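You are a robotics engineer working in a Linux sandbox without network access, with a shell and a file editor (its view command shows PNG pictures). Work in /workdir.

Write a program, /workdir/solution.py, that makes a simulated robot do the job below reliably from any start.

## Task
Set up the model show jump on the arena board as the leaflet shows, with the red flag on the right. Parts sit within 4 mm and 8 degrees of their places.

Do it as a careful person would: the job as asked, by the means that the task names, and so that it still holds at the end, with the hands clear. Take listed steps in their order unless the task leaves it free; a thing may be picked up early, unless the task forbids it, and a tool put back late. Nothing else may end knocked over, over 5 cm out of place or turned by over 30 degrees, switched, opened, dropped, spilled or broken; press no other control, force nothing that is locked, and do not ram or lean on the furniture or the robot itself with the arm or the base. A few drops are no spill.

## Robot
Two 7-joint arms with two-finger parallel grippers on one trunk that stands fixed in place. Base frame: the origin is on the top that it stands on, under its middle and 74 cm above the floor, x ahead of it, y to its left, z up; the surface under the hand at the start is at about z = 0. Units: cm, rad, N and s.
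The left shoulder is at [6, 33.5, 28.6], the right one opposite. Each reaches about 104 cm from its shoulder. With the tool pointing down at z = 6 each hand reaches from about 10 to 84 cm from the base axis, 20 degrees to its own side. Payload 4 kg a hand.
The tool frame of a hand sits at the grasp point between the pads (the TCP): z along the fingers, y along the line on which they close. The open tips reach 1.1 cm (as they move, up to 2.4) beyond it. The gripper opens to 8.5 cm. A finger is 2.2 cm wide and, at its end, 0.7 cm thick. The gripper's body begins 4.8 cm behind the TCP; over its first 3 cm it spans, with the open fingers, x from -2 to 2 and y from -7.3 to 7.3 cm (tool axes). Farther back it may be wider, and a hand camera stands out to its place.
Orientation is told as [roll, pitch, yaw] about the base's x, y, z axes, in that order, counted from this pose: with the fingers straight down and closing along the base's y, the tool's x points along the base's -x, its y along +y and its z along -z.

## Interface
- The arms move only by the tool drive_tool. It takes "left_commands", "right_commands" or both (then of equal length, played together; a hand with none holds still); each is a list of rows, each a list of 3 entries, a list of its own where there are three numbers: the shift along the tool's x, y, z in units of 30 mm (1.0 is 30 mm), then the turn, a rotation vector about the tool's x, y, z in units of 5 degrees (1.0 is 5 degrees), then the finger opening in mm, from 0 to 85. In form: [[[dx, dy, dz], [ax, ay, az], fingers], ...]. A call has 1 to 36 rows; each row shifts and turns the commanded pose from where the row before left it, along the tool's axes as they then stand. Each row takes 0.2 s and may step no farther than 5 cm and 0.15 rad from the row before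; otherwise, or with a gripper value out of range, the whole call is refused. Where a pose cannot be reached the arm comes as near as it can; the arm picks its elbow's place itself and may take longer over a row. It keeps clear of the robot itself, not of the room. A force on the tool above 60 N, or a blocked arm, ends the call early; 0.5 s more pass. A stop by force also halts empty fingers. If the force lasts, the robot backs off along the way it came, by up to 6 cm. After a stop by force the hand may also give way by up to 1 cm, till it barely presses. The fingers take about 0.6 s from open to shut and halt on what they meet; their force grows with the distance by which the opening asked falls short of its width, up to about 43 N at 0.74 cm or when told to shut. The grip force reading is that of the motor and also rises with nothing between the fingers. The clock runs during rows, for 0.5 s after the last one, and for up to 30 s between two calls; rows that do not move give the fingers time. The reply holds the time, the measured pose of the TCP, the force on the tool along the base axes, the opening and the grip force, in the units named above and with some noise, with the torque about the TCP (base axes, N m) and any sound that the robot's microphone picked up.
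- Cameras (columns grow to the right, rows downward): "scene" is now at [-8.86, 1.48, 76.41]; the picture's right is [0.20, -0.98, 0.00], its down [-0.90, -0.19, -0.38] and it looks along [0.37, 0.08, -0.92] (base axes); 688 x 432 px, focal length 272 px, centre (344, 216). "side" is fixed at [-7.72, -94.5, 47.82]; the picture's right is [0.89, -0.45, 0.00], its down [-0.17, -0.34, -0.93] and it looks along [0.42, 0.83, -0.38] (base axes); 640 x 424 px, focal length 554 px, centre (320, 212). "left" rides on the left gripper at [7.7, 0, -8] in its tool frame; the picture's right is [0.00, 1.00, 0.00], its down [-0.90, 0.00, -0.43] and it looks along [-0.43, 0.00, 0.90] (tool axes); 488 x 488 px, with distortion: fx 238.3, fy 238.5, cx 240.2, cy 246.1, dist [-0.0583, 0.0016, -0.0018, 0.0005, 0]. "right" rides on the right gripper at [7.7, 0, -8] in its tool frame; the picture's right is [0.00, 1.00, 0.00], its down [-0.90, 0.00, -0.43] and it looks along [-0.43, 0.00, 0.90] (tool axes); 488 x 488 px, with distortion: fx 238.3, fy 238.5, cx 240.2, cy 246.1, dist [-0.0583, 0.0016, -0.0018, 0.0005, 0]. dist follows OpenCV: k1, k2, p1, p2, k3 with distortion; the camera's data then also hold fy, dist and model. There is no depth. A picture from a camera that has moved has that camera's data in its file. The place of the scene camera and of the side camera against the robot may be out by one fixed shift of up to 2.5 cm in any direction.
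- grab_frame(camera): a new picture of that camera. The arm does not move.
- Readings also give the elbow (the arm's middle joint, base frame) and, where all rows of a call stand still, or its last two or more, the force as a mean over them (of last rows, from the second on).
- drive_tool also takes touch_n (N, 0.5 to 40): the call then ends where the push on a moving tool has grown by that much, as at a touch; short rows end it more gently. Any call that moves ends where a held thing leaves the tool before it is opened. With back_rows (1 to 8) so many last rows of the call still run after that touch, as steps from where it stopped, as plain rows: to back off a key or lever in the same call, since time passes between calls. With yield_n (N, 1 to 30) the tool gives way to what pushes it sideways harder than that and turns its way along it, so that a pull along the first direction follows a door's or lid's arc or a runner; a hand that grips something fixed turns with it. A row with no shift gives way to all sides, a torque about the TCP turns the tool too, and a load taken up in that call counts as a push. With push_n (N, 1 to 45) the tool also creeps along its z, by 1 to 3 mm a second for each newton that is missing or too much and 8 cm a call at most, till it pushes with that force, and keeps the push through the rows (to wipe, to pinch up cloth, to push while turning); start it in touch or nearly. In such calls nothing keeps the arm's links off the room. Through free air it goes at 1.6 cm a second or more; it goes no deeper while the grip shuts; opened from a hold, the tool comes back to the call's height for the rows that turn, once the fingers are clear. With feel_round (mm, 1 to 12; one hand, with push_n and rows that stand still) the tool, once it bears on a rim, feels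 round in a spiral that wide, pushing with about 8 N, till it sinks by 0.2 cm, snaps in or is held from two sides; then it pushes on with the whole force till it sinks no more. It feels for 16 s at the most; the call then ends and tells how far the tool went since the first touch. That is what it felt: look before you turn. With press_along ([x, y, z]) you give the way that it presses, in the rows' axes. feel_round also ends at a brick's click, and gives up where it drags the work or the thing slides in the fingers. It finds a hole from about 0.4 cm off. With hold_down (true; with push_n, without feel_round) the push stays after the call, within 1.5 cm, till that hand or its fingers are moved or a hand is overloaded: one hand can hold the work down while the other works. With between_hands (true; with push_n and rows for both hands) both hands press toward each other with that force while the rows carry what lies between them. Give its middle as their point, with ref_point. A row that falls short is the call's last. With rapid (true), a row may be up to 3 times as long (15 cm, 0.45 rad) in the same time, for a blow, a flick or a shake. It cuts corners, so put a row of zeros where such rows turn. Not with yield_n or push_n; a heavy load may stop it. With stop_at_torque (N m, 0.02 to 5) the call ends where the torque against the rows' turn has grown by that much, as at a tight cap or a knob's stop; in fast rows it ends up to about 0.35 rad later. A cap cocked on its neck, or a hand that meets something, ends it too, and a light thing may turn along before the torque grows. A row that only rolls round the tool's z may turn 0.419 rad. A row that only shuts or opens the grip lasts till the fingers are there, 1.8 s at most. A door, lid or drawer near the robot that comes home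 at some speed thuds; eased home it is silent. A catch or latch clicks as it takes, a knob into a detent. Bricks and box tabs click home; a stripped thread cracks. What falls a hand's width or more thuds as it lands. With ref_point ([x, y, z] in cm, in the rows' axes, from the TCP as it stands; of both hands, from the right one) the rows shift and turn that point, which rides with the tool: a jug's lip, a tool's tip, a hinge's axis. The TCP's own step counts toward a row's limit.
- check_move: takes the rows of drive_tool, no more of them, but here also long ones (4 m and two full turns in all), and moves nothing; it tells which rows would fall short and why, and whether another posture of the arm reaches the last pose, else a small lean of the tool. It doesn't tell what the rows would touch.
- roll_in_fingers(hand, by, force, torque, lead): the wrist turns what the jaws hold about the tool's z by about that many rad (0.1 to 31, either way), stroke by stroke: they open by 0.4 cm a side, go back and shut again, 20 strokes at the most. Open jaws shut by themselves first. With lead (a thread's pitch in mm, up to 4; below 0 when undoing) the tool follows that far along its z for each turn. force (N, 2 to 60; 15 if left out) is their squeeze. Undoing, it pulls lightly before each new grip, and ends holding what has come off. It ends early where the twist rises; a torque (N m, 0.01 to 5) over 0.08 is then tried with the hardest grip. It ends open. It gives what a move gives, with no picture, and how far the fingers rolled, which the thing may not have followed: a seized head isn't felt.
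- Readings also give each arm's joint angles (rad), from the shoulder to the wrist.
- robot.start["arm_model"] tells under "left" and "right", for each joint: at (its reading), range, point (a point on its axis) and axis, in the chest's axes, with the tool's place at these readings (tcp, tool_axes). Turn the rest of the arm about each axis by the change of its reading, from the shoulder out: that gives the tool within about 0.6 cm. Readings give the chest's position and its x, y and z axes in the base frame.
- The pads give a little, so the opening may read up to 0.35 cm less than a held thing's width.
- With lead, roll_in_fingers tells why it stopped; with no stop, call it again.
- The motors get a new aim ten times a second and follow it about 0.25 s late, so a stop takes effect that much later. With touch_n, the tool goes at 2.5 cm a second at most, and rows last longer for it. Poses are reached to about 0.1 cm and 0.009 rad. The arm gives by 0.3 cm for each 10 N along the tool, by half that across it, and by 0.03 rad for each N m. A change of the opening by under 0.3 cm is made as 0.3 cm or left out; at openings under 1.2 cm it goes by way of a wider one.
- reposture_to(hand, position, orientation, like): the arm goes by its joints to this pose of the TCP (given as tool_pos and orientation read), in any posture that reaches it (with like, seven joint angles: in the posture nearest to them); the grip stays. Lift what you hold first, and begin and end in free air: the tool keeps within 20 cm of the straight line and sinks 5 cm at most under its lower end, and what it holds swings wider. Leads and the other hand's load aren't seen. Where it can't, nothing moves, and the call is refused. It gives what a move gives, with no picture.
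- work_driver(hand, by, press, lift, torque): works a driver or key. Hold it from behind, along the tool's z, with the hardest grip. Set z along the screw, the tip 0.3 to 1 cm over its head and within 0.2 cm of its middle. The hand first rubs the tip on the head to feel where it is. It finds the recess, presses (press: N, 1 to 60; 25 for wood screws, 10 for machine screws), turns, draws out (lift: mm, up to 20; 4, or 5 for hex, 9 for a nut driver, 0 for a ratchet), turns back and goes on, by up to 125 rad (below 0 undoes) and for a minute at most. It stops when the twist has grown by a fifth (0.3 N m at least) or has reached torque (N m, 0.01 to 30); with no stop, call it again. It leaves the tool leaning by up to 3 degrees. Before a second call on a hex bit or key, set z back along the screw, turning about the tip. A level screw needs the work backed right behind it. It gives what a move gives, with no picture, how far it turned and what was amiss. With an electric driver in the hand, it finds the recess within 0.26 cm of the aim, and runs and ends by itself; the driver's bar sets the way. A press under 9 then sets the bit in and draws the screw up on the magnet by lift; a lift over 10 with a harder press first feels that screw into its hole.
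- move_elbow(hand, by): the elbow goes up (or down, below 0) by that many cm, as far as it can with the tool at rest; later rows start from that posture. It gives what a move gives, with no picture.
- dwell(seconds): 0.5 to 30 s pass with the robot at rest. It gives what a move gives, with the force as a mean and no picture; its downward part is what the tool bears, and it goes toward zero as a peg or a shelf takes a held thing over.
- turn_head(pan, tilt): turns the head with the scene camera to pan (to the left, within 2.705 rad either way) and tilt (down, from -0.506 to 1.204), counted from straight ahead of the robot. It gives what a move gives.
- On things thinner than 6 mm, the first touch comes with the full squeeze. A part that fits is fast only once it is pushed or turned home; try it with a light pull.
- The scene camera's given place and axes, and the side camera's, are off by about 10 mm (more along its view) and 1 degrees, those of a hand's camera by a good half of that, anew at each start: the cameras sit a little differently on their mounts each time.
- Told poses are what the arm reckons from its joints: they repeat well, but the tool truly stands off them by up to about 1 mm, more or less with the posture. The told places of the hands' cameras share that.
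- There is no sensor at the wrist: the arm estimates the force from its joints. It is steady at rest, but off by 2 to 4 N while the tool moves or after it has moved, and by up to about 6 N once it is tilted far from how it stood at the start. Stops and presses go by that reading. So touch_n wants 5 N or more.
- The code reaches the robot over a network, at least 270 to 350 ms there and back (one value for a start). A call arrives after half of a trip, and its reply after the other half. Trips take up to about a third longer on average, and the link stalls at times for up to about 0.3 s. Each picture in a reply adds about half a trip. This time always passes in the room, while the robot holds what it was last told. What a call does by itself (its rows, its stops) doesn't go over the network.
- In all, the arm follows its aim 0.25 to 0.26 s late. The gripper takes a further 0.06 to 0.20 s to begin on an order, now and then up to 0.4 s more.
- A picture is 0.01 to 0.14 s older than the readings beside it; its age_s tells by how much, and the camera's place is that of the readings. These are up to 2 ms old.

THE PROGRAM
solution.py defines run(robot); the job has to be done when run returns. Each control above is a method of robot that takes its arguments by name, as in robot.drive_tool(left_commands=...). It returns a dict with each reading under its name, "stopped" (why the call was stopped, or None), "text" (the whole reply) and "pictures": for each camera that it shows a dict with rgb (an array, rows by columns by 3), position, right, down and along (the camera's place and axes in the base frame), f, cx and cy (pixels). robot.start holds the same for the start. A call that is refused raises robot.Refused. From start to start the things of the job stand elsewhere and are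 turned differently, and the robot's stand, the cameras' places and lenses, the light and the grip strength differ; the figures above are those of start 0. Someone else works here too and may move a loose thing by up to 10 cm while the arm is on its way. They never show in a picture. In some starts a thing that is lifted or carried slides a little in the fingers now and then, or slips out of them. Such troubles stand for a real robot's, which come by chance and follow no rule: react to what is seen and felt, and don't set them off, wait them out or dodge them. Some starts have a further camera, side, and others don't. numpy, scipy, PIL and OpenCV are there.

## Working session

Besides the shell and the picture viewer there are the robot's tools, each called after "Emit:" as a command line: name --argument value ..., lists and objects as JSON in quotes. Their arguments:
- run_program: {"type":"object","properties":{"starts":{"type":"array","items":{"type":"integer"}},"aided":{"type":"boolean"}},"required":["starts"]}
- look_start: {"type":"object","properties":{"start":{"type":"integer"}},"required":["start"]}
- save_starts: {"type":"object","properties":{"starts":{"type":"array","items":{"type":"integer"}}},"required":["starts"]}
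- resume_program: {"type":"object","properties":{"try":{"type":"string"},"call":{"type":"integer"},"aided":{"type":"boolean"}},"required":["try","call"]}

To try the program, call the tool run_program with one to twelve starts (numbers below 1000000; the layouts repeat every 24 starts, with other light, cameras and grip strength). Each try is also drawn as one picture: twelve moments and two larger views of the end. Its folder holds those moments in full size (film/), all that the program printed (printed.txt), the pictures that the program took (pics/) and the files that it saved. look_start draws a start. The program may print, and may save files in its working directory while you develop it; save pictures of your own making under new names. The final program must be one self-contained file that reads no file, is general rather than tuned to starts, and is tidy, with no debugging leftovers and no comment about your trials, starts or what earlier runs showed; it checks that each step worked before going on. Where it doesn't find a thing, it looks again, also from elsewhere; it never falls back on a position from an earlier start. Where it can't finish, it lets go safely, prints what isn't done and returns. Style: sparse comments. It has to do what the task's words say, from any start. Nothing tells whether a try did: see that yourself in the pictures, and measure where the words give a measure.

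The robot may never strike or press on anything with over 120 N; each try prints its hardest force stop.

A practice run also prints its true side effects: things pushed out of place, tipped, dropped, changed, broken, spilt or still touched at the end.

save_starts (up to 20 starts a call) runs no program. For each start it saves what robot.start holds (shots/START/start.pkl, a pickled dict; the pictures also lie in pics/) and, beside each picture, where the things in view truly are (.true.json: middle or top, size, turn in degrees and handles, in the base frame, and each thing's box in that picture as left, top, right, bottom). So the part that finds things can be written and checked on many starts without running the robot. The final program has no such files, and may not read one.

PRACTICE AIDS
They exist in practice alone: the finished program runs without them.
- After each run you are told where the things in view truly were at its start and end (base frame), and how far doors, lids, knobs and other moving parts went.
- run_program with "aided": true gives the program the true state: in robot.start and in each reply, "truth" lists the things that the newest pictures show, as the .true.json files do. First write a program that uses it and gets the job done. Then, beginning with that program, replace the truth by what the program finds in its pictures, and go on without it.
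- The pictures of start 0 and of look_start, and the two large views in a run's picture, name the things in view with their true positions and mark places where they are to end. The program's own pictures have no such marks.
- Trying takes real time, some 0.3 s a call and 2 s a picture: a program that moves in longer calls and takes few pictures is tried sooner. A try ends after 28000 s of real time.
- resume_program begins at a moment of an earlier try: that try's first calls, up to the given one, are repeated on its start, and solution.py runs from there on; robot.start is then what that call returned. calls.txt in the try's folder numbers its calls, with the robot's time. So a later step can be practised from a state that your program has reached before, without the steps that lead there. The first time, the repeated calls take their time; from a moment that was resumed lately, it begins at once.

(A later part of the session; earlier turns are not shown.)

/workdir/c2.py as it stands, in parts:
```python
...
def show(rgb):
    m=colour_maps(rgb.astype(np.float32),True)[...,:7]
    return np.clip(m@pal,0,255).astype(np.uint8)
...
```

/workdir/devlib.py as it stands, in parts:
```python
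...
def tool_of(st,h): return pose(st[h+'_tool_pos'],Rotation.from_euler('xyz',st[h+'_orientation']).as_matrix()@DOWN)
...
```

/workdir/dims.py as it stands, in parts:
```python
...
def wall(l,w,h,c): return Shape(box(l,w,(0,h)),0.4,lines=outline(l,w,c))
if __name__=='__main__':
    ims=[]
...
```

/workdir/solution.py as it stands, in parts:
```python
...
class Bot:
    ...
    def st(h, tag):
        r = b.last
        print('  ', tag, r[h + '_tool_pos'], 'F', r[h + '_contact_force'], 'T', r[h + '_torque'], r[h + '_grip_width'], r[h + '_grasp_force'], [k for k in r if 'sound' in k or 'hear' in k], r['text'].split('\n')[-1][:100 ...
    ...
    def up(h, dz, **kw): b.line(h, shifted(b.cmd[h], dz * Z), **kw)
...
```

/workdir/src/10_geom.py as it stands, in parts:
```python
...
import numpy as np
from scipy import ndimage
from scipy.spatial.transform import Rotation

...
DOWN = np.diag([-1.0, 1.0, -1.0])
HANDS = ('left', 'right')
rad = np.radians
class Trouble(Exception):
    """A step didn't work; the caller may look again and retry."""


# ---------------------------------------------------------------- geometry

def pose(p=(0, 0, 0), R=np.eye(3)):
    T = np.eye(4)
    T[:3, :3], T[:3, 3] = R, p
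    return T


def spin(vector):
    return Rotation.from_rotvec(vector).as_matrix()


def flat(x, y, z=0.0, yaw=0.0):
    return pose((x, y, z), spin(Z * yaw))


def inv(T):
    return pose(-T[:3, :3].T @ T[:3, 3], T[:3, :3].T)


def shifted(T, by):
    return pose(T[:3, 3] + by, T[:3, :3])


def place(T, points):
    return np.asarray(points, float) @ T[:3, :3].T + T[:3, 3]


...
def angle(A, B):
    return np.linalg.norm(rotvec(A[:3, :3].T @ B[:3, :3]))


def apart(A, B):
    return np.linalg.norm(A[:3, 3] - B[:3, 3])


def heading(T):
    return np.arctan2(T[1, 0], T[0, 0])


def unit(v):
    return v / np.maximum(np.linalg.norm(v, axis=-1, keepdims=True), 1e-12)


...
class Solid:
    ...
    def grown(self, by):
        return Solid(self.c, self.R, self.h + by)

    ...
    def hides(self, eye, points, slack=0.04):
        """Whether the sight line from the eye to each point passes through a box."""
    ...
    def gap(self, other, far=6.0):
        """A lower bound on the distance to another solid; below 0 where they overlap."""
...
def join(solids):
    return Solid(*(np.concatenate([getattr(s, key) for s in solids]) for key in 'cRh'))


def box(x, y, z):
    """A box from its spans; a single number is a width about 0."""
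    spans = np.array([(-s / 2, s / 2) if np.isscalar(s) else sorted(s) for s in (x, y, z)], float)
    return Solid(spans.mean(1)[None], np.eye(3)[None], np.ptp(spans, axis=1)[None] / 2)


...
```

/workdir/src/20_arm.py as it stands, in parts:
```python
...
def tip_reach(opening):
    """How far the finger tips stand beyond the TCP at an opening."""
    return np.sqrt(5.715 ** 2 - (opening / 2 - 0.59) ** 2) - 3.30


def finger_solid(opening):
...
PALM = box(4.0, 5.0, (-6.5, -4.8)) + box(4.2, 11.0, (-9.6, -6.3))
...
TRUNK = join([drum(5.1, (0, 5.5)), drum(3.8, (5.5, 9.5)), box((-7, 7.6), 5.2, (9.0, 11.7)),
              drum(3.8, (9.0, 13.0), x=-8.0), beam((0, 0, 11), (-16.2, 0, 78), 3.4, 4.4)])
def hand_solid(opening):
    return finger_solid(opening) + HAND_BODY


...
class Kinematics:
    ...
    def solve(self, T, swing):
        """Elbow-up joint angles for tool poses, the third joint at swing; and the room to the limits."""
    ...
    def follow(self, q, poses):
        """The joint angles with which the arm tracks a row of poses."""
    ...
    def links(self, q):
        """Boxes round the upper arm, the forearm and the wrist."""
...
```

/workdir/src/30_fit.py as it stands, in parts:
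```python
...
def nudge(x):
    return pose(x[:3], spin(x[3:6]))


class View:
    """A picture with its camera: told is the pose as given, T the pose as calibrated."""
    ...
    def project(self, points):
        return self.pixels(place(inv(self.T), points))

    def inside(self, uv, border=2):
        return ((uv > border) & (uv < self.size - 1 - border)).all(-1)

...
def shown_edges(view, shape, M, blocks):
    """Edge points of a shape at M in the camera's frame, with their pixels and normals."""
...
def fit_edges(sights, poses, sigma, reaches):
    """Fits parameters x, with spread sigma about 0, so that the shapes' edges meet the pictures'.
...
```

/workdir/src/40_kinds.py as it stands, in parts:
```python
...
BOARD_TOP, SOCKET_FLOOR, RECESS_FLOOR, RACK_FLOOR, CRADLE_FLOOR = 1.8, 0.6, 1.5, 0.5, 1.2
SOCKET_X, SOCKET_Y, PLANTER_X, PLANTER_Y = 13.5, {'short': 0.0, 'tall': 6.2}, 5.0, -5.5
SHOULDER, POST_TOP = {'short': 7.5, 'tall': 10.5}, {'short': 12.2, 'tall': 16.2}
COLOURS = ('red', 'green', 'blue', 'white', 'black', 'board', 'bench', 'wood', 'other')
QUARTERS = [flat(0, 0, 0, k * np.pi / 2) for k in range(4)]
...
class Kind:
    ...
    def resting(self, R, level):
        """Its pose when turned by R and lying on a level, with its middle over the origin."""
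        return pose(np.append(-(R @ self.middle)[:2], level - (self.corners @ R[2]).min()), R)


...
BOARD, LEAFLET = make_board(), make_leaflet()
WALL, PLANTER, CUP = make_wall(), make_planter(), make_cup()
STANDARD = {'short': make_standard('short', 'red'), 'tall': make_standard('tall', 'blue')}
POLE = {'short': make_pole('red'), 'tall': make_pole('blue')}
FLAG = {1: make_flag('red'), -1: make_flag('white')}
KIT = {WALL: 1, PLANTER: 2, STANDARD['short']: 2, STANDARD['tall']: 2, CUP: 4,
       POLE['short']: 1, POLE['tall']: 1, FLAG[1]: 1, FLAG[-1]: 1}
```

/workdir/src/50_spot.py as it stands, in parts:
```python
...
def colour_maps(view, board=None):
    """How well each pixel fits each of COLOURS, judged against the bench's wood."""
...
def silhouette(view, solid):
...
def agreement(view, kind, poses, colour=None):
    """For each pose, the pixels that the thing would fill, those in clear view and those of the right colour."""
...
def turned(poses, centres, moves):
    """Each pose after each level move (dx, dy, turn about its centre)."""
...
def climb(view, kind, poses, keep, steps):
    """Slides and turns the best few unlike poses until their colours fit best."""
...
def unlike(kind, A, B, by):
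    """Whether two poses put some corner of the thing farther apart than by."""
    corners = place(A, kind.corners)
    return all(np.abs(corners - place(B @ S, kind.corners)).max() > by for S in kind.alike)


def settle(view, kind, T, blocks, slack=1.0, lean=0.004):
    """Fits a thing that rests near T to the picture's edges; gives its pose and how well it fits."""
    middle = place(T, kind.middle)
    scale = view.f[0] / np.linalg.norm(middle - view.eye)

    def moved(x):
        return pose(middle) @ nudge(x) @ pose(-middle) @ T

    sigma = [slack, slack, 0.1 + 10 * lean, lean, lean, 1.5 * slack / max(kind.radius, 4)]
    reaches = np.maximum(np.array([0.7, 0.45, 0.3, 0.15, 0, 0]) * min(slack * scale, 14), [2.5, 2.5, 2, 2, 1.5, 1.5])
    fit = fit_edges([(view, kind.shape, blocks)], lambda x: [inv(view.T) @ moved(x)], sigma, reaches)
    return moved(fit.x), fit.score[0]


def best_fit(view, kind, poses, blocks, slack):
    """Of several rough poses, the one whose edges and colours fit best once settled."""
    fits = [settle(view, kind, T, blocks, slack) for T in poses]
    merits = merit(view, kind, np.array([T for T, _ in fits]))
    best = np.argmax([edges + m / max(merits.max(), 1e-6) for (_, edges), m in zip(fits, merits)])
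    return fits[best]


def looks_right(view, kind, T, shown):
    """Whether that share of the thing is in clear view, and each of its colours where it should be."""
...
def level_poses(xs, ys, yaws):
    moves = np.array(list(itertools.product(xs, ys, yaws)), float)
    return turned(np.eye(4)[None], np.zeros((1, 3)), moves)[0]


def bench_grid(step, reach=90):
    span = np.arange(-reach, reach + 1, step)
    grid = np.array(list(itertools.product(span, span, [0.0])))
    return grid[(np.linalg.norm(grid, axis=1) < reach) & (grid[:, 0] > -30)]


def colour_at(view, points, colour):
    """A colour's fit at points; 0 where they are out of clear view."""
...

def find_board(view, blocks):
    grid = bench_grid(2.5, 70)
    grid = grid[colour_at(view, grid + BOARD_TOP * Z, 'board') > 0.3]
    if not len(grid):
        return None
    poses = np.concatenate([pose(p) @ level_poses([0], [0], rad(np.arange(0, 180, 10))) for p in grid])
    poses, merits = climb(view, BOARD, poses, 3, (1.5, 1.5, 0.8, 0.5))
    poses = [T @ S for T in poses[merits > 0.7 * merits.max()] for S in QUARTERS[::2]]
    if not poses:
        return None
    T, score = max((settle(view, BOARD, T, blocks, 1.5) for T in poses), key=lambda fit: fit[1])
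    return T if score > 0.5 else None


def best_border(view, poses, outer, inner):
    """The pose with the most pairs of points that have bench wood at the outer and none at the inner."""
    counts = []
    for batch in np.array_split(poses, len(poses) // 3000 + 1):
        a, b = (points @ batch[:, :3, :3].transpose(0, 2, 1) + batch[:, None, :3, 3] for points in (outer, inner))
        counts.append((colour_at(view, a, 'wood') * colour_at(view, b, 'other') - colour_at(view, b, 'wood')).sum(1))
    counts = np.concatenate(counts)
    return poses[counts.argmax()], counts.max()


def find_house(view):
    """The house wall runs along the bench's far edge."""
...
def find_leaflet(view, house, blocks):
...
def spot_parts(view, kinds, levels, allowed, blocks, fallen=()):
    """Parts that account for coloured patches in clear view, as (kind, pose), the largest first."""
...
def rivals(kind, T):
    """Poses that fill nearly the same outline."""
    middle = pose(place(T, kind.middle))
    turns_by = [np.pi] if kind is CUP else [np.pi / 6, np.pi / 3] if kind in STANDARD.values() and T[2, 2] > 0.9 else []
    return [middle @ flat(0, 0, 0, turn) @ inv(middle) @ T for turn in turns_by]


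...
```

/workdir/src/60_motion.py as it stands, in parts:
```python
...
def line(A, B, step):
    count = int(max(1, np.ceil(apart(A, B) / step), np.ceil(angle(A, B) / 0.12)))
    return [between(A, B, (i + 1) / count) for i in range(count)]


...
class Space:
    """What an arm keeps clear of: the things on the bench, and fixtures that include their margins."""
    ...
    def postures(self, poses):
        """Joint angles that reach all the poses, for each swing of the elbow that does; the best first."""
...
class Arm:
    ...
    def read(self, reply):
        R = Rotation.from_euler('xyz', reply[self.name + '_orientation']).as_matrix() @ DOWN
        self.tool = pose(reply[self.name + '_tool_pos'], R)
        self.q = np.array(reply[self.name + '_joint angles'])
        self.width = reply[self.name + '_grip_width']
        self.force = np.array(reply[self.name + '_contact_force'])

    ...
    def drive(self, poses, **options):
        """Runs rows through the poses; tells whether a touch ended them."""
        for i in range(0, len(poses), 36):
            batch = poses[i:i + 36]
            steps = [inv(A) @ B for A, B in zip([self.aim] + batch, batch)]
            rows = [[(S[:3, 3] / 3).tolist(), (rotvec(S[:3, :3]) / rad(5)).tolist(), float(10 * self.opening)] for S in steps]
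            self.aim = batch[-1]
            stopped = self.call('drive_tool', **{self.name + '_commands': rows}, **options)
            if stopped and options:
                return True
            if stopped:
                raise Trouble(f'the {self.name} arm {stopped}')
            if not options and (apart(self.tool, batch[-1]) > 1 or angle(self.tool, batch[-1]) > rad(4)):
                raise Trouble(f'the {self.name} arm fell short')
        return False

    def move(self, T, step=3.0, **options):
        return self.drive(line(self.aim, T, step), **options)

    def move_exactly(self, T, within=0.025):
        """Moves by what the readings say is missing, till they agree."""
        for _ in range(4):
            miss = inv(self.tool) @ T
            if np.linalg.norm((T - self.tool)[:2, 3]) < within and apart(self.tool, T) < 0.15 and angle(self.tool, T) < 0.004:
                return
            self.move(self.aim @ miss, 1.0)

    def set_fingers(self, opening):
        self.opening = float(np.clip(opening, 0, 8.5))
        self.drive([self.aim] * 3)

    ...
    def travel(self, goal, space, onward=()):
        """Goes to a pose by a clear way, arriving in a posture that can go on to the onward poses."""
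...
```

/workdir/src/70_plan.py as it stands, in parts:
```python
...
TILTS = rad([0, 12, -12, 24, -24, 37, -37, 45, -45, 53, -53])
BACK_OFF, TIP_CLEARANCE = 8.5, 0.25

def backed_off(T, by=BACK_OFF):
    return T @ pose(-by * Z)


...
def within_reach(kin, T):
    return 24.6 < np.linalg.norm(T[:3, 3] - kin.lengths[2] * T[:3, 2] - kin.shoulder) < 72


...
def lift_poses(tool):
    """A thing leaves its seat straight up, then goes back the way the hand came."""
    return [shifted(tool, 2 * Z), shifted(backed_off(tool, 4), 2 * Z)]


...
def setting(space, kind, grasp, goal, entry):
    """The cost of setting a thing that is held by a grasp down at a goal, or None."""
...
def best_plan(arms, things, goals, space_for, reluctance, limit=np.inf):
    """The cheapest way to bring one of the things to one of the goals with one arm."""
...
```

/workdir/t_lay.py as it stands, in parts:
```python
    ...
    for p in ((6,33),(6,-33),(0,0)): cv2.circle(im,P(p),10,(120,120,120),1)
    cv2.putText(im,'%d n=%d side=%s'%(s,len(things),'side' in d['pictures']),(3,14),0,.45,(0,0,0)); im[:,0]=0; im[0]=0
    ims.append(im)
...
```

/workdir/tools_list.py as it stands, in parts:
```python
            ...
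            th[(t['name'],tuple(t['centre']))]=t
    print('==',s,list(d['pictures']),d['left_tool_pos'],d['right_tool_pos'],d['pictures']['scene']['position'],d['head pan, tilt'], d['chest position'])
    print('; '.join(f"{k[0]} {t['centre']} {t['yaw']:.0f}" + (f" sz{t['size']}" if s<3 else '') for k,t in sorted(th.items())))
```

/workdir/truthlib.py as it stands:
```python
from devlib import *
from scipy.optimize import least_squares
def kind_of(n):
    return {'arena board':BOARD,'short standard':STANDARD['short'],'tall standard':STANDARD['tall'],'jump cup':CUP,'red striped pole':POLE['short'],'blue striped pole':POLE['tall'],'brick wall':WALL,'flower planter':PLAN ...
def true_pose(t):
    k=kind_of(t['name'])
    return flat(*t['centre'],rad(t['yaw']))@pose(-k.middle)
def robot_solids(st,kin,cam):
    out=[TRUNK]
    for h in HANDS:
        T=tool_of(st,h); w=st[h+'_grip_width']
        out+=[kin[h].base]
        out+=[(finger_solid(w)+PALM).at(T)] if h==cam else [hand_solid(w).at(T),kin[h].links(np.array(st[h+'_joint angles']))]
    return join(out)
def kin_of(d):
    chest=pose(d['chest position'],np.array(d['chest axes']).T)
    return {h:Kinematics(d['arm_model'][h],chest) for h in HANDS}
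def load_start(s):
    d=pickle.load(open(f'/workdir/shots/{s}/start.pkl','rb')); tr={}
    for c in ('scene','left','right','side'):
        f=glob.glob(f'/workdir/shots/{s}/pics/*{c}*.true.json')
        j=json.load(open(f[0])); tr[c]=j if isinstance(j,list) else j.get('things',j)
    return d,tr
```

```bash
cd /workdir; cat > src/80_world.py <<'E'


# ---------------------------------------------------------------- what is known of the bench

def slot(name, kind, at, entry):
    """A part's place on the board; entry is how far above it the part begins to go in."""
    return SimpleNamespace(name=name, kind=kind, at=at, entry=entry, filled=False, T=None, cost=0.0)


def leaflet_steps():
    """The slots in the leaflet's order. The board's x is to the right as seen from the planters' side."""
    sides = {1: 'right', -1: 'left'}
    recess = BOARD_TOP - RECESS_FLOOR
    steps = [[slot('the wall', WALL, flat(0, 0, RECESS_FLOOR), recess)],
             [slot(f'the {sides[s]} planter', PLANTER, flat(s * PLANTER_X, PLANTER_Y, RECESS_FLOOR), recess) for s in sides]]
    steps += [[slot(f'the {sides[s]} {size} standard', STANDARD[size], flat(s * SOCKET_X, y, SOCKET_FLOOR),
                    BOARD_TOP - SOCKET_FLOOR) for s in sides] for size, y in SOCKET_Y.items()]
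    steps += [[slot(f'the cup on the {sides[s]} {size} standard', CUP,
                    flat(s * SOCKET_X, y, SOCKET_FLOOR + SHOULDER[size], np.pi * (s > 0)), POST_TOP[size] - SHOULDER[size])
               for size, y in SOCKET_Y.items() for s in sides]]
    steps += [[slot(f'the {POLE[size].name}', POLE[size], flat(0, y, SOCKET_FLOOR + SHOULDER[size] + POLE_ON_CUP),
                    POST_TOP[size] - SHOULDER[size] - 0.3)] for size, y in SOCKET_Y.items()]
    top = SOCKET_FLOOR + POST_TOP['tall']
    return steps + [[slot(f'the {FLAG[s].name}', FLAG[s], flat(s * SOCKET_X, SOCKET_Y['tall'], top - FLAG_DEPTH, np.pi * (s < 0)),
                          FLAG_DEPTH)] for s in sides]


class Thing:
    """A loose part, as last seen."""

    def __init__(self, kind, T, error, view=None):
        self.kind, self.T, self.error, self.view, self.doubt = kind, T, error, view, 0

    @property
    def solid(self):
        return self.kind.solid.at(self.T)

    @property
    def middle(self):
        return place(self.T, self.kind.middle)


def sighting_error(view, point):
    return view.slop + 1.5 * np.linalg.norm(point - view.eye) / view.f[0]


def refind(view, kind, T, blocks, slack, lean):
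    """A part's pose if it shows within about slack of T."""
    found, edges = settle(view, kind, T, blocks, min(slack, 0.5), lean)
    if edges > 0.65 and looks_right(view, kind, found, 0.25):
        return found
    steps = np.array([0, 1, -1, 2, -2]) * max(slack, 0.5)
    moves = np.array(list(itertools.product(steps, steps, steps / max(kind.radius, 2.5))))
    poses = turned(T[None], place(T, kind.middle)[None], moves)[0]
    poses, merits = climb(view, kind, poses, 3, (0.7, 0.35, 0.2))
    poses = list(poses[merits >= merits.max() - 0.3 * abs(merits.max())])
    found, edges = best_fit(view, kind, [found] + poses + rivals(kind, poses[0]), blocks, 0.5, lean)
    return found if edges > 0.45 and looks_right(view, kind, found, 0.25) else None


class World:
    def __init__(self):
        self.board = self.house = self.leaflet = None
        self.steps = leaflet_steps()
        self.slots = [s for step in self.steps for s in step]
        self.loose, self.stands, self.fallen = [], [], set()
        self.unseen = bench_grid(5)

    def placed(self):
        return [s.kind.solid.at(self.board @ s.at) for s in self.slots if s.filled]

    def things(self, but=None):
        return join([BOARD.solid.at(self.board)] + self.placed() + self.stands + [t.solid for t in self.loose if t is not but])

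    def fixtures(self, margin):
        solids = [TRUNK.grown(1.0)]
        if self.house is not None:
            solids.append(box(400, (-5 - margin, 40), (0, 200)).at(self.house))
        if self.leaflet is not None:
            solids.append(LEAFLET.solid.at(self.leaflet).grown(margin))
        return join(solids)

    def on_bench(self, p):
        near = (np.linalg.norm(p, axis=-1) < 90) & (np.linalg.norm(p, axis=-1) > 4)
        if self.house is None or self.leaflet is None:
            return near
        along = place(inv(self.house), p) - (inv(self.house) @ self.leaflet)[0, 3] * X
        return near & (along[..., 1] < 0) & (np.abs(along[..., 0]) < 78)

    def levels(self, p):
        beyond = (np.abs(place(inv(self.board), p)[:2]) - BOARD.solid.h[0, :2]).max()
        return [0.0] * bool(beyond > -2) + [BOARD_TOP] * bool(beyond < 1)

    def lacking(self):
        return [kind for kind in KIT if sum(t.kind is kind and not t.doubt for t in self.loose) < self.wanted(kind)]

    def wanted(self, kind):
        return sum(s.kind is kind and not s.filled for s in self.slots)

    def prepare(self, view):
        view.colours = colour_maps(view, None if self.board is None else BOARD.solid.at(self.board))
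        view.clear = ~silhouette(view, view.robot)

    def see_room(self, view):
        self.prepare(view)
        house = find_house(view)
        if house is not None:
            leaflet = find_leaflet(view, house, view.robot)
            self.house, self.leaflet = house, self.leaflet if leaflet is None else leaflet

    def see_board(self, view):
        """The board's pose as a picture shows it; it is looked for anew if it has gone."""
        blocks = join([view.robot] + [solid.grown(0.15) for solid in self.placed()] + [t.solid for t in self.loose])
        for slack in (0.3, 1.2):
            T, score = settle(view, BOARD, self.board, blocks, slack)
            if score > 0.5:
                return T
        self.prepare(view)
        return find_board(view, view.robot)

    def observe(self, view):
        """Follows the known parts in a picture and spots the lacking ones."""
        self.prepare(view)
        covers = [solid.grown(0.3) for solid in self.placed()]
        covers += [] if self.leaflet is None else [LEAFLET.solid.first().at(self.leaflet).grown(0.7)]
        if covers:
            view.clear &= ~silhouette(view, join(covers))
        if view.slop < 0.5:
            seen = (colour_at(view, self.unseen, None) & colour_at(view, self.unseen + 3 * Z, None)
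                    & view.inside(view.project(self.unseen), 30) & (np.linalg.norm(self.unseen - view.eye, axis=1) < 48))
            self.unseen = self.unseen[~seen]
        for thing in sorted(self.loose, key=lambda t: np.linalg.norm(t.middle - view.eye)):
            self.track(view, thing)
        blocks = join([view.robot] + self.placed() + [t.solid for t in self.loose if not t.doubt])
        for kind, T in spot_parts(view, self.lacking(), self.levels, self.on_bench, blocks, self.fallen):
            self.add(Thing(kind, T, sighting_error(view, T[:3, 3]), view))

    def track(self, view, thing):
        kind, error = thing.kind, sighting_error(view, thing.middle)
        (whole,), (clear,), _ = agreement(view, kind, thing.T)
        if clear > max(0.3 * whole, 30) and error < max(2 * thing.error, 0.45):
            blocks = join([view.robot] + self.placed() + [t.solid for t in self.loose if t is not thing and not t.doubt])
            T = refind(view, kind, thing.T, blocks, thing.error + error, 0.03 if kind in self.fallen else 0.004)
            if T is None:
                thing.doubt += clear > 0.6 * whole
            else:
                if error < 1.3 * thing.error or unlike(kind, T, thing.T, 2 * error + 0.3):
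                    thing.T, thing.error, thing.view = T, error * (whole / clear) ** 0.5, view
                thing.doubt = 0
        if thing.doubt > 1:
            self.loose.remove(thing)
        elif not thing.doubt:
            view.clear &= ~silhouette(view, thing.solid.grown(0.25 + (thing.view is not view) * error))

    def add(self, new):
        """Takes in a newly spotted part, in place of doubtful ones that it accounts for."""
        self.loose = [t for t in self.loose if not (t.doubt and t.solid.gap(new.solid, 0) < 0)] + [new]
        same = [t for t in self.loose if t.kind is new.kind]
        doubtful = [t for t in same if t.doubt]
        if doubtful and len(same) > self.wanted(new.kind):
            self.loose.remove(min(doubtful, key=lambda t: apart(t.T, new.T)))

    def note_stands(self):
        """The rack and the cradle stay where the standards and the poles stand at first."""
        self.stands = [box(8, 8, (0, 1.7)).at(flat(*t.T[:2, 3])) for t in self.loose if t.kind in STANDARD.values()]
        self.stands += [box(24, 6, (0, 0.5)).at(flat(*t.T[:2, 3], 0, heading(t.T))) for t in self.loose if t.kind in POLE.values()]

    def see_slot(self, view, board, place_):
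        """Whether a picture shows a part in its slot; None if it doesn't show enough."""
        others = [s.kind.solid.at(board @ s.at) for s in self.slots if s.filled and s is not place_]
        blocks = join([view.robot, BOARD.solid.at(board)] + others)
        T = board @ place_.at
        shown = len(shown_edges(view, place_.kind.shape, inv(view.T) @ T, blocks.at(inv(view.T)))[0])
        if shown < 25:
            return None
        found, score = settle(view, place_.kind, T, blocks, 0.3, 0.01)
        return bool(score > 0.45 and apart(found, T) < 0.35 and angle(found, T) < rad(7))


def see_load(view, arm):
    """The held part's pose in the tool's frame; it may have slid or turned between the pads."""
    pads = pose((tip_reach(arm.width) - 1.0) * Z)
    blocks = (finger_solid(arm.width) + PALM).grown(0.12).at(arm.tool)

    def fit(hold, slack, reaches):
        def held(x):
            return pads @ nudge(x) @ inv(pads) @ hold

        result = fit_edges([(view, arm.load.kind.shape, blocks)], lambda x: [inv(view.T) @ arm.tool @ held(x)],
                           [slack, 0.06, slack, 0.005, 0.12 * slack, 0.005], reaches)
        return held(result.x), result.score[0]

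    firm = fit(arm.hold, 0.06, [3, 2, 2, 1.5, 1.5])
    slides = itertools.product((0, 0.5, -0.5), (0, 0.5), (0, 0.12, -0.12))
    slid = [fit(pads @ pose((x, 0, z), spin(Y * turn)) @ inv(pads) @ arm.hold, 0.5, [7, 5, 3, 2, 1.5, 1.5])
            for x, z, turn in (slides if firm[1] < 0.75 else [(0, 0, 0)])]
    best = max(slid, key=lambda f: f[1])
    return best if best[1] > firm[1] + 0.08 else firm
E
cat > src/90_job.py <<'E'


# ---------------------------------------------------------------- the job

CAMERA_AT, CAMERA_ALONG = np.array([7.7, 0, -8]), np.array([-0.433, 0, 0.901])
OVER_ALL_PARTS = box(400, 400, (0, 17))


def vantage(target, azimuth, lean, height):
    """The tool pose whose camera looks at a point from a height."""
    R = spin(Z * azimuth) @ spin(-Y * lean) @ DOWN
    along = R @ CAMERA_ALONG
    return pose(target + along * (height - target[2]) / along[2] - R @ CAMERA_AT, R)


class Job:
    def __init__(self, robot):
        self.robot, self.world = robot, World()
        self.arms = [Arm(robot, name) for name in HANDS]
        self.scene_mount, self.margin = np.eye(4), 5.0
        self.busy, self.view, self.overview = None, None, None
        self.failed = []
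        self.rng = np.random.default_rng(0)

    # ---- getting about and looking

    def other(self, arm):
        return self.arms[arm is self.arms[0]]

    def space(self, arm, but=None, high=False, parked=False):
        other, things = self.other(arm), self.world.things(but)
        body = other.rest.body if parked else other.body()
        return Space(arm.kin, things + OVER_ALL_PARTS if high else things, self.world.fixtures(self.margin) + body.grown(1.5))

    def choose_rest(self, arm):
        """A high pose off to the arm's own side, far from the house wall."""
        options = []
        for azimuth in np.sign(arm.kin.shoulder[1]) * rad(np.arange(60, 170, 10)):
            T = flat(*arm.kin.shoulder[:2], 38, azimuth) @ pose(40 * X, spin(Z * np.pi) @ DOWN)
            hand = hand_solid(8.5).at(T)
            room = hand.gap(self.world.fixtures(0), 30)
            body = join([arm.kin.base, arm.kin.links(arm.kin.solve(T, 0)[0][0]), hand])
            options.append((abs(abs(azimuth) - rad(100)) - 0.15 * room, SimpleNamespace(T=T, body=body)))
        arm.rest = min(options, key=lambda option: option[0])[1]

    def park(self, arm):
        if apart(arm.tool, arm.rest.T) > 2:
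            arm.travel(arm.rest.T, self.space(arm, high=True))

    def use(self, arm):
        self.park(self.other(arm))
        self.busy = arm

    def look(self, arm=None):
        camera = arm.name if arm else 'scene'
        view = View(self.robot.grab_frame(camera=camera)['pictures'][camera], arm.mount if arm else self.scene_mount)
        view.slop, view.tool = (0.0, arm.tool) if arm else (0.8, None)
        parts = [TRUNK] + [a.body() for a in self.arms if a is not arm]
        parts = [join(parts).grown(0.8)]
        if arm:
            parts += [(arm.kin.base + arm.kin.links(arm.q)).grown(0.5), (finger_solid(arm.width) + PALM).grown(0.25).at(arm.tool)]
            parts += [arm.load.kind.solid.at(arm.tool @ arm.hold).grown(0.25)] if arm.load else []
        view.robot = join(parts)
        self.view = view
        return view

    def vantages(self, arm, target, points):
        """Tool poses to look at a target from, each with its lean and the points that it would show."""
        fixed = join([TRUNK, self.other(arm).rest.body, arm.kin.base] + [s.grown(-0.1) for s in self.world.placed()])
        start = self.rng.uniform(0, 0.5)
        for azimuth, lean, height in itertools.product(start + rad(np.arange(0, 360, 30)), rad([0, 20, -20, 35]), (32, 38)):
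            T = vantage(target, azimuth, lean, height)
            if within_reach(arm.kin, T):
                eye = place(T, CAMERA_AT)
                shows = unit(points - eye) @ T[:3, :3] @ CAMERA_ALONG > np.cos(rad(40))
                shows[shows] = ~(fixed + (finger_solid(8.5) + PALM).at(T)).hides(eye, points[shows])
                yield SimpleNamespace(arm=arm, T=T, shows=shows, cost=abs(lean) + 0.03 * (height - 32))

    def look_from(self, options):
        """Goes to the first of the vantages that can be reached and takes a picture."""
        spaces = {arm: self.space(arm, high=True, parked=True) for arm in self.arms}
        for option in options:
            arm, space = option.arm, spaces[option.arm]
            hand = hand_solid(8.5).at(option.T)
            if hand.gap(space.things, 3) < 3 or hand.gap(space.column, 1) < 1:
                continue
            if any(cost < 0.8 for _, cost in space.postures(option.T[None])):
                self.use(arm)
                arm.opening = 8.5
                try:
                    arm.travel(option.T, self.space(arm, high=True))
                except Trouble:
                    continue
                return self.look(arm)

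    def look_at(self, target, points):
        """A picture of the first point with as many of the others as may be."""
        options = [v for arm in self.arms for v in self.vantages(arm, target, points) if v.shows[0]]
        most = max([v.shows.sum() for v in options], default=1)
        options.sort(key=lambda v: v.cost + 0.3 * (v.arm is not self.busy) - 2 * v.shows.sum() / most + self.rng.uniform(0, 0.2))
        return self.look_from(options)

    # ---- finding things

    def survey(self):
        world = self.world
        pan, tilt = self.robot.start['head pan, tilt']
        for by in (0, 0.5, -0.5, 0):
            if by or self.view:
                self.robot.turn_head(pan=pan + by, tilt=tilt)
            if world.leaflet is None or world.board is None:
                world.see_room(self.look())
                world.board = find_board(self.view, self.view.robot, 1.5) if world.board is None else world.board
            if not by and world.leaflet is not None and world.board is not None:
                break
        if world.board is None:
            raise Trouble("the board wasn't found")
        for arm in self.arms:
            self.choose_rest(arm)
        views = [view for arm in self.arms for view in self.calibrate(arm)]
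        self.park(self.busy)
        self.calibrate_scene(self.look())
        self.margin = 2.5
        for view in views + [self.overview]:
            world.observe(view)
        self.search(lambda: not world.lacking(), world.board[:3, 3])
        world.note_stands()

    def calibrate(self, arm):
        """Finds how the hand's camera truly sits, from pictures of the board from several sides."""
        world = self.world
        points = place(world.board, BOARD.shape.points[::8])
        options = list(self.vantages(arm, place(world.board, BOARD_TOP * Z), points))
        views, boards = [], []
        for _ in range(8):
            def cost(v):
                turns_from = [angle(v.T, view.tool) for view in views]
                spread = 2 * max(1.1 - min(turns_from), 0) + 0.1 * turns_from[-1] if views else 0.1 * angle(v.T, arm.tool)
                return 2 * v.cost - 3 * v.shows.mean() + spread
            options.sort(key=cost)
            view = self.look_from(options)
            if view is None:
                break
            options = [v for v in options if angle(v.T, view.tool) > 0.1]
            world.prepare(view)
            T = find_board(view, view.robot, 0.7, world.board)
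            if T is not None:
                views.append(view)
                boards.append(T)
            if len(views) == 4:
                break
        if len(views) < 3:
            raise Trouble(f"the {arm.name} camera didn't see the board")
        arm.mount, world.board = fit_mount(views, boards)
        return views

    def calibrate_scene(self, view):
        world = self.world
        world.prepare(view)
        T = find_board(view, view.robot, 1.5, world.board)
        if T is not None:
            self.scene_mount = fit_mount([view], [T], world.board)[0]
        world.see_room(view)
        self.overview = view

    def search(self, found, near):
        """Looks over the bench, outward from a point, till found() or till all of it has been seen."""
        world = self.world
        while not found():
            points = world.unseen[world.on_bench(world.unseen)]
            points = points[np.argsort(np.linalg.norm(points - near * [1, 1, 0], axis=1))]
            if not len(points):
                return False
            close = points[np.linalg.norm(points - points[0], axis=1) < 32]
            view = self.look_at((points[0] + close.mean(0)) / 2, close + 2 * Z)
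            if view:
                world.observe(view)
            world.unseen = world.unseen[np.linalg.norm(world.unseen - points[0], axis=1) > (1 if view else 8)]
        return True

    def find(self, kind):
        world = self.world

        def known():
            return [t for t in world.loose if t.kind is kind]

        for again in range(3):
            if self.search(known, self.busy.tool[:3, 3]):
                return known()
            world.unseen = bench_grid(5)
            if again:
                world.fallen.add(kind)
        raise Unfound(f"a {kind.name} wasn't found")

    # ---- bringing a part to its place

    def reluctance(self, arm, tool, thing=None):
        cost = 2.5 * sum(a is arm and apart(T, tool) < 1.5 and angle(T, tool) < 0.3 for a, T in self.failed)
        if thing is None:
            return cost
        there = apart(backed_off(tool), arm.tool) < 2 and angle(tool, arm.tool) < 0.15
        return cost + 0.4 * (arm is not self.busy) + 3 * thing.doubt + 0.1 * angle(tool, arm.tool) - 0.7 * there

    def plan(self, things, goals, limit=np.inf):
        spaces = {(arm, thing): self.space(arm, thing, parked=True) for arm in self.arms for thing in things}
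        return best_plan(self.arms, things, goals, lambda *key: spaces[key], self.reluctance, limit)

    def free_spots(self, kind, R, but=None):
        """Poses on bare bench for a part turned by R, well within reach."""
        world, spots = self.world, []
        around = world.things(but) + world.fixtures(self.margin + 3)
        grid = bench_grid(4, 62)
        reach = np.array([np.linalg.norm(grid[:, :2] - arm.kin.shoulder[:2], axis=1) for arm in self.arms])
        for p in grid[np.argsort(np.maximum(np.abs(reach - 46).max(0), 8) + 0.1 * np.abs(reach - 46).min(0))]:
            if any(np.linalg.norm(p[:2] - T[:2, 3]) < 7 for T in spots):
                continue
            for yaw in rad(np.arange(0, 360, 45)):
                T = flat(*p, yaw) @ kind.resting(R, 0.0)
                solid = kind.solid.at(T)
                ground = solid.grown(2).corners().reshape(-1, 3) * [1, 1, 0]
                if solid.gap(around, 5) >= 4.5 and colour_at(self.overview, ground, 'wood').mean() > 0.8:
                    spots.append(T)
            if len(spots) >= 20:
                break
        return spots

    def choose(self, things, slots):
        """A plan straight to a slot, or else to a spot on the bench from where that is easier."""
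        for s in slots:
            s.T = self.world.board @ s.at
        best = self.plan(things, slots, DIRECT_LIMIT)
        if best:
            return best
        kind, goals = things[0].kind, []
        for T in self.free_spots(kind, np.eye(3)):
            onward = self.plan([Thing(kind, T, 0)], slots, DIRECT_LIMIT - 1)
            if onward:
                goals.append(SimpleNamespace(T=T, entry=0.0, cost=onward.cost + 1.5, kind=None))
        best = self.plan(things, slots + goals)
        if best is None:
            goals = [SimpleNamespace(T=T, entry=0.0, cost=0.0, kind=None)
                     for R in kind.rests[1:] for T in self.free_spots(kind, R) if abs(R[2, 2]) < 0.5]
            best = self.plan(things, goals)
        if best is None:
            for thing in things:
                thing.error, thing.doubt = 2.0, 1
            raise Trouble(f'no way to take the {kind.name}')
        return best

    def approach(self, slots):
        """Brings a hand over a part and looks, till the plan rests on a close, fresh picture."""
        world = self.world
        for _ in range(8):
            plan = self.choose(self.find(slots[0].kind), slots)
            arm, thing, tool = plan.arm, plan.thing, plan.grasp.tool
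            if (thing.view is self.view and self.view.tool is arm.tool and apart(arm.tool, backed_off(tool)) < 2.5
                    and angle(arm.tool, tool) < 0.2):
                return plan
            self.use(arm)
            arm.opening = max(plan.opening, 5.0)
            try:
                arm.travel(backed_off(tool), self.space(arm), [tool] + lift_poses(tool))
            except Trouble:
                self.failed.append((arm, tool))
                continue
            thing.error = max(thing.error, 0.3)
            world.observe(self.look(arm))
            if thing.view is not self.view and thing in world.loose:
                self.failed.append((arm, tool))
                thing.doubt = 1
                self.reopen(thing.middle)
                self.search(lambda: thing.kind not in world.lacking() or self.searched(thing.middle), thing.middle)
        raise Trouble(f"the {slots[0].kind.name} wasn't seen well enough to take")

    def reopen(self, point):
        """The bench round a point has to be looked at again."""
        grid = bench_grid(5)
        self.world.unseen = np.unique(np.vstack([self.world.unseen, grid[np.linalg.norm(grid - point, axis=1) < 16]]), axis=0)

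    def searched(self, point):
        return not (np.linalg.norm(self.world.unseen - point, axis=1) < 14).any()

    def take(self, plan):
        arm, thing, grasp = plan.arm, plan.thing, plan.grasp
        arm.opening = plan.opening
        arm.drive(line(arm.aim, backed_off(grasp.tool), 1) + [backed_off(grasp.tool)] * 2)
        met = arm.move(grasp.tool, 0.45, touch_n=9)
        if not met:
            arm.move_exactly(grasp.tool, 0.06)
            arm.set_fingers(grasp.width - 0.8)
        if met or abs(arm.width - grasp.width) > 0.2:
            arm.set_fingers(plan.opening)
            arm.move(backed_off(grasp.tool))
            self.failed += [(arm, grasp.tool)] * met
            thing.view, thing.error = None, 1.0
            raise Trouble(f'the fingers missed the {thing.kind.name}')
        self.world.loose.remove(thing)
        off = (inv(arm.tool) @ grasp.tool)[:3, 3] * [1, 0, 1]
        arm.load, arm.hold = thing, shifted(grasp.hold, off)
        first, second = (T @ inv(grasp.tool) @ arm.aim for T in lift_poses(grasp.tool))
        arm.drive(line(arm.aim, first, 0.5) + [first] + line(first, second, 1.5))

    def let_go(self, arm):
        arm.move(shifted(arm.aim, 0.05 * Z))
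        arm.load = None
        arm.set_fingers(arm.width + 0.8)
        top = shifted(arm.aim, BACK_OFF * Z)
        arm.drive(line(arm.aim, shifted(arm.aim, 2 * Z), 0.7) + line(shifted(arm.aim, 2 * Z), top, 1.7))

    def lower(self, arm, tool, entry):
        """Lowers the load to its seat, slowly where it enters and lands; tells how far short it stopped."""
        heights, height = [], (arm.tool - tool)[2, 3]
        start = height
        while height > -0.5:
            height -= 0.12 if height < 0.5 or abs(height - entry) < 0.6 else 0.35
            heights.append(height)
        arm.drive([shifted(arm.aim, (h - start) * Z) for h in heights], touch_n=6)
        return (arm.tool - tool)[2, 3]

    def put_down(self, arm, T):
        tool = T @ inv(arm.hold)
        arm.travel(shifted(tool, 4 * Z), self.space(arm), [tool])
        arm.hold = see_load(self.look(arm), arm)[0]
        tool = T @ inv(arm.hold)
        arm.move(shifted(tool, 4 * Z))
        self.lower(arm, tool, 0.0)
        thing = Thing(arm.load.kind, T, 0.5)
        self.let_go(arm)
        self.world.loose.append(thing)
        self.world.observe(self.look(arm))

    def sight_slot(self, arm, at):
        """The tool pose that would seat the load, from one picture of both it and the board."""
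        view = self.look(arm)
        arm.hold, score = see_load(view, arm)
        board = self.world.see_board(view)
        if board is None or score < 0.35:
            raise Trouble(f"the {'board' if board is None else arm.load.kind.name} wasn't seen at the slot")
        self.world.board = flat(*board[:2, 3], 0, heading(board))
        return board @ at @ inv(arm.hold)

    def fit_in(self, plan):
        arm, goal, world = plan.arm, plan.goal, self.world
        at = goal.at @ plan.turn
        tool = world.board @ at @ inv(arm.hold)
        for _ in range(3):
            arm.travel(shifted(tool, (goal.entry + 3) * Z), self.space(arm), [tool])
            before, tool = tool, self.sight_slot(arm, at)
            if apart(before, tool) < 1.5:
                break
        tolerance = min(0.5 * goal.entry, 0.3)
        for attempt in range(3):
            arm.move(shifted(tool, (goal.entry + 3) * Z))
            arm.move(shifted(tool, (goal.entry + 0.7) * Z), 1.0)
            tool = self.sight_slot(arm, at)
            arm.move_exactly(shifted(tool, (goal.entry + 0.4) * Z))
            short = self.lower(arm, tool, goal.entry)
            if short > tolerance and attempt:
                down = (-arm.aim[2, :3]).tolist()
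                arm.drive([arm.aim] * 2, push_n=10, feel_round=3, press_along=down)
                short = (arm.tool - tool)[2, 3]
            if -0.45 < short < tolerance:
                break
            arm.move(shifted(arm.aim, (goal.entry + 1 - short) * Z), 0.5)
        else:
            self.failed += [(arm, tool), (arm, plan.grasp.tool)]
            raise Trouble(f"{goal.name} didn't go home")
        self.let_go(arm)
        goal.filled = True
        self.inspect([goal], self.look(arm))

    def inspect(self, slots, view=None):
        """Checks in pictures that slots hold their parts; those that don't are empty again."""
        world = self.world
        votes = {s.name: 0 for s in slots}
        for _ in range(3 + len(slots) // 3):
            open_ = [s for s in slots if votes[s.name] in (0, -1)]
            if not open_:
                break
            points = np.array([place(world.board @ s.at, s.kind.middle + [0, 0, s.kind.middle[2] + 0.7]) for s in open_])
            view = view or self.look_at((points[0] + points.mean(0)) / 2, points)
            board = view and world.see_board(view)
            for s in open_ if board is not None else []:
                there = world.see_slot(view, board, s)
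                votes[s.name] = 1 if there else votes[s.name] - (there is not None)
            view = None
        for s in slots:
            if votes[s.name] < 0:
                s.filled = False
                world.fallen.add(s.kind)
                self.reopen(place(world.board, s.at[:3, 3]))
        return all(s.filled for s in slots)

    def recover(self):
        """Empties the hands after a trouble."""
        for arm in self.arms:
            if arm.load and arm.width < arm.opening + 0.25:
                self.world.fallen.add(arm.load.kind)
                self.reopen(arm.tool[:3, 3] * [1, 1, 0])
                arm.load = None
            elif arm.load:
                kind = arm.load.kind
                held = (arm.tool @ arm.hold)[:3, :3]
                grasp = SimpleNamespace(hold=arm.hold, width=arm.width)
                R = max(kind.rests, key=lambda R: R[2] @ held[2])
                space = self.space(arm)
                for T in self.free_spots(kind, R):
                    if setting(space, kind, grasp, T, 0.0) is not None:
                        self.put_down(arm, T)
                        break

    def build(self):
        world = self.world
        for _ in range(70):
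            slots = next(filter(None, ([s for s in step if not s.filled] for step in world.steps)), None)
            try:
                self.recover()
                if slots is None:
                    if self.inspect(world.slots):
                        return
                    continue
                plan = self.approach(slots)
                self.take(plan)
                if plan.goal.kind:
                    self.fit_in(plan)
                else:
                    self.put_down(plan.arm, plan.goal.T @ plan.turn)
            except Trouble as trouble:
                print(f'Trying again: {trouble}.')


def run(robot):
    job = Job(robot)
    try:
        job.survey()
        job.build()
    except (Trouble, Unfound) as trouble:
        print(f'Stopping: {trouble}.')
    for arm in job.arms:
        if arm.rest:
            job.park(arm)
    undone = [s.name for s in job.world.slots if not s.filled]
    print('Not done: ' + ', '.join(undone) + '.' if undone else 'The jump is set up.')
E
python - <<'E'
p='/workdir/src/10_geom.py'; s=open(p).read()
s=s.replace('''    """A step didn't work; the caller may look again and retry."""
''','''    """A step didn't work; the caller may look again and retry."""


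class Unfound(Exception):
    """A part is nowhere to be seen."""
''')
open(p,'w').write(s)
p='/workdir/src/40_kinds.py'; s=open(p).read()
s=s.replace("COLOURS = (","POLE_ON_CUP, FLAG_DEPTH = 0.9, 1.4\nCOLOURS = (",1)
open(p,'w').write(s)
p='/workdir/src/70_plan.py'; s=open(p).read()
s=s.replace("BACK_OFF, TIP_CLEARANCE = 8.5, 0.25","BACK_OFF, TIP_CLEARANCE, DIRECT_LIMIT = 8.5, 0.25, 5.0")
open(p,'w').write(s)
p='/workdir/src/50_spot.py'; s=open(p).read()
s=s.replace('''def settle(view, kind, T, blocks, slack=1.0, lean=0.004):''','''def settle(view, kind, T, blocks, slack=1.0, lean=0.004, rise=0.1):''')
s=s.replace("0.1 + 10 * lean, lean","rise + 10 * lean, lean")
s=s.replace('''def best_fit(view, kind, poses, blocks, slack):''','''def best_fit(view, kind, poses, blocks, slack, lean=0.004):''')
s=s.replace("fits = [settle(view, kind, T, blocks, slack) for T in poses]","fits = [settle(view, kind, T, blocks, slack, lean) for T in poses]")
old=s[s.index("def find_board(view, blocks):"):s.index("def best_border")]
new='''def find_board(view, blocks, rise=0.1, near=None):
    """The board, anywhere or near a pose; rise is the doubt about the camera's height."""
    grid = bench_grid(2.5, 70)
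    grid = grid[colour_at(view, grid + BOARD_TOP * Z, 'board') > 0.3]
    if near is not None:
        grid = grid[np.linalg.norm(grid - near[:3, 3], axis=1) < 13]
    poses = [] if near is None else [near]
    if len(grid):
        tried = np.concatenate([pose(p) @ level_poses([0], [0], rad(np.arange(0, 180, 10))) for p in grid])
        tried, merits = climb(view, BOARD, tried, 3, (1.5, 1.5, 0.8, 0.5))
        poses += list(tried[merits > 0.7 * merits.max()])
    fits = [settle(view, BOARD, T @ S, blocks, 1.5, 0.004 + 0.008 * rise, rise) for T in poses for S in QUARTERS[::2]]
    T, score = max(fits, key=lambda fit: fit[1], default=(None, 0))
    return T if score > 0.5 else None


def fit_mount(views, boards, known=None):
    """How a camera sits off its told pose, and the board's pose, from the board as each view shows it."""
    start = flat(*boards[-1][:2, 3], 0, heading(boards[-1])) if known is None else known
    sigma = np.array([1.0] * 3 + [0.015] * 3 + ([2, 2, 0.03, 0.05] if known is None else [1e-3] * 4))
    corners = BOARD.corners[1::2]

    def poses(x):
        return [inv(view.told @ nudge(x)) @ start @ flat(*x[6:]) for view in views]

    def miss(x):
        off = [place(M, corners) - place(inv(view.T) @ T, corners) for M, view, T in zip(poses(x), views, boards)]
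        return np.append(np.ravel(off) / 0.1, x / sigma)

    x = least_squares(miss, np.zeros(10), loss='soft_l1', x_scale=sigma).x
    sights = [(view, BOARD.shape, view.robot) for view in views]
    fit = fit_edges(sights, lambda more: poses(x + more), sigma, [4, 3, 2, 2, 1.5])
    x = x + fit.x
    for view in views:
        view.T = view.told @ nudge(x)
    board = start @ flat(*x[6:])
    return nudge(x), flat(*board[:2, 3], 0, heading(board))


'''
s=s.replace(old,new); open(p,'w').write(s)
p='/workdir/src/10_geom.py'; s=open(p).read()
s=s.replace("from scipy import ndimage\n","from scipy.optimize import least_squares\n"); open(p,'w').write(s)
E
grep -n ndimage src/*.py; python -c "from devlib import *"
```

```text
(no output)
```

```bash
cd /workdir; cat > fake.py <<'E'
"""Kinematic stand-in: tests planning and routes with the true layout."""
from truthlib import *
import truthlib, devlib
SM=pickle.load(open('/workdir/startmounts.pkl','rb'))
class Fake:
    class Refused(Exception): pass
    def __init__(s,n):
        s.start,s.tr=load_start(n); s.kin=kin_of(s.start); s.st={k:v for k,v in s.start.items() if k!='pictures'}
        s.T={h:tool_of(s.st,h) for h in HANDS}; s.clock=0; s.nrep=0; s.job=None; s.minroom=9
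    def put(s,h,T,q):
        s.T[h]=T; s.st[h+'_tool_pos']=T[:3,3].tolist(); s.st[h+'_orientation']=Rotation.from_matrix(T[:3,:3]@DOWN).as_euler('xyz').tolist(); s.st[h+'_joint angles']=q.tolist()
    def drive_tool(s,**kw):
        h='left' if 'left_commands' in kw else 'right'; rows=kw[h+'_commands']; assert 1<=len(rows)<=36
        T=s.T[h]; P=[]
        for d,a,g in rows:
            assert np.linalg.norm(d)*3<=5.0 and np.linalg.norm(a)*rad(5)<=0.15,(d,a)
            T=T@pose(np.array(d)*3,spin(np.array(a)*rad(5))); P.append(T)
        q=s.kin[h].follow(np.array(s.st[h+'_joint angles']),P); r=s.kin[h].room(q).min(); s.minroom=min(s.minroom,r)
        s.put(h,T,q[-1]); s.clock+=0.2*len(rows)+0.9
        s.st[h+'_grip_width']=max(g/10,s.width.get(h,0)); s.st['stopped']=None
        return s.st
    width={}
    def reposture_to(s,hand,position,orientation,like):
        s.clock+=1+np.abs(np.array(like)-s.st[hand+'_joint angles']).max()/0.33; s.nrep+=1
        s.put(hand,pose(position,Rotation.from_euler('xyz',orientation).as_matrix()@DOWN),np.array(like)); return s.st
def layout(f,n):
    things={}
    for c in f.tr:
        for t in f.tr[c]:
            if 'centre' in t and kind_of(t['name']): things[(t['name'],tuple(np.round(t['centre'],0)))]=t
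    return [(kind_of(t['name']),true_pose(t)) for t in things.values()]
def make(n):
    f=Fake(n); f.width={}; job=Job(f); w=job.world
    for k,T in layout(f,n):
        if k is BOARD: w.board=T
        else:
            if k not in POLE.values() and k not in STANDARD.values(): T[2,3]=0
            w.loose.append(Thing(k,T,0.1))
    v=View(f.start['pictures']['scene'],SM[n,'scene']); v.robot=robot_solids(f.start,f.kin,'scene').grown(0.6)
    w.see_room(v); job.overview=v; w.note_stands()
    for a in job.arms: job.choose_rest(a)
    job.margin=2.5
    return f,job
def carry(f,job,plan,log):
    arm,tool=plan.arm,plan.grasp.tool; w=job.world
    job.use(arm); arm.opening=max(plan.opening,5)
    arm.travel(backed_off(tool),job.space(arm),[tool]+lift_poses(tool))
    f.width[arm.name]=plan.grasp.width; job.take(plan)
    g=plan.goal; t=g.T@plan.turn@inv(arm.hold)
    arm.travel(shifted(t,(g.entry+3)*Z),job.space(arm),[t]); arm.move(t); f.width[arm.name]=0
    kind=arm.load.kind; arm.width=plan.grasp.width
    job.let_go(arm)
    if g.kind: g.filled=True
    else: w.loose.append(Thing(kind,g.T@plan.turn,0.1))
def test(n,verbose=False):
    f,job=make(n); w=job.world; log=[]; t00=time.time()
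    job.busy=job.arms[0]
    for a in job.arms: job.park(a)
    for it in range(40):
        slots=next(filter(None,([s for s in st if not s.filled] for st in w.steps)),None)
        if slots is None: break
        t0=time.time()
        try:
            plan=job.choose([t for t in w.loose if t.kind is slots[0].kind],slots)
            tilt=np.degrees(np.arccos(-plan.grasp.tool[2,2]))
            tag='%s%s:%s%.0f'%(plan.thing.kind.name.split()[-1][:4],'' if plan.goal.kind else '>STAGE',plan.arm.name[0],tilt)+('(c%.1f)'%plan.cost if plan.cost>3 else '')
            log.append(tag); r0=f.nrep
            carry(f,job,plan,log)
            if f.nrep>r0: log[-1]+='*'
            if time.time()-t0>6: log[-1]+='[%.0fs]'%(time.time()-t0)
        except Trouble as e:
            log.append('TROUBLE %s'%e); break
    print(n,'done' if slots is None else 'FAIL','sim %.0f cpu %.0f room %.2f'%(f.clock,time.time()-t00,f.minroom),' '.join(log),flush=True)
    return f,job
if __name__=='__main__':
    for n in (map(int,sys.argv[1:]) if sys.argv[1:] else range(24)): test(n)
E
export OMP_NUM_THREADS=1 OPENBLAS_NUM_THREADS=1; timeout 500 python fake.py 16 0
```

```text
16 FAIL sim 42 cpu 1 room 0.48 wall:r12 TROUBLE the wall slipped out of the fingers
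0 FAIL sim 54 cpu 1 room 0.46 wall:l0 TROUBLE the wall slipped out of the fingers
```

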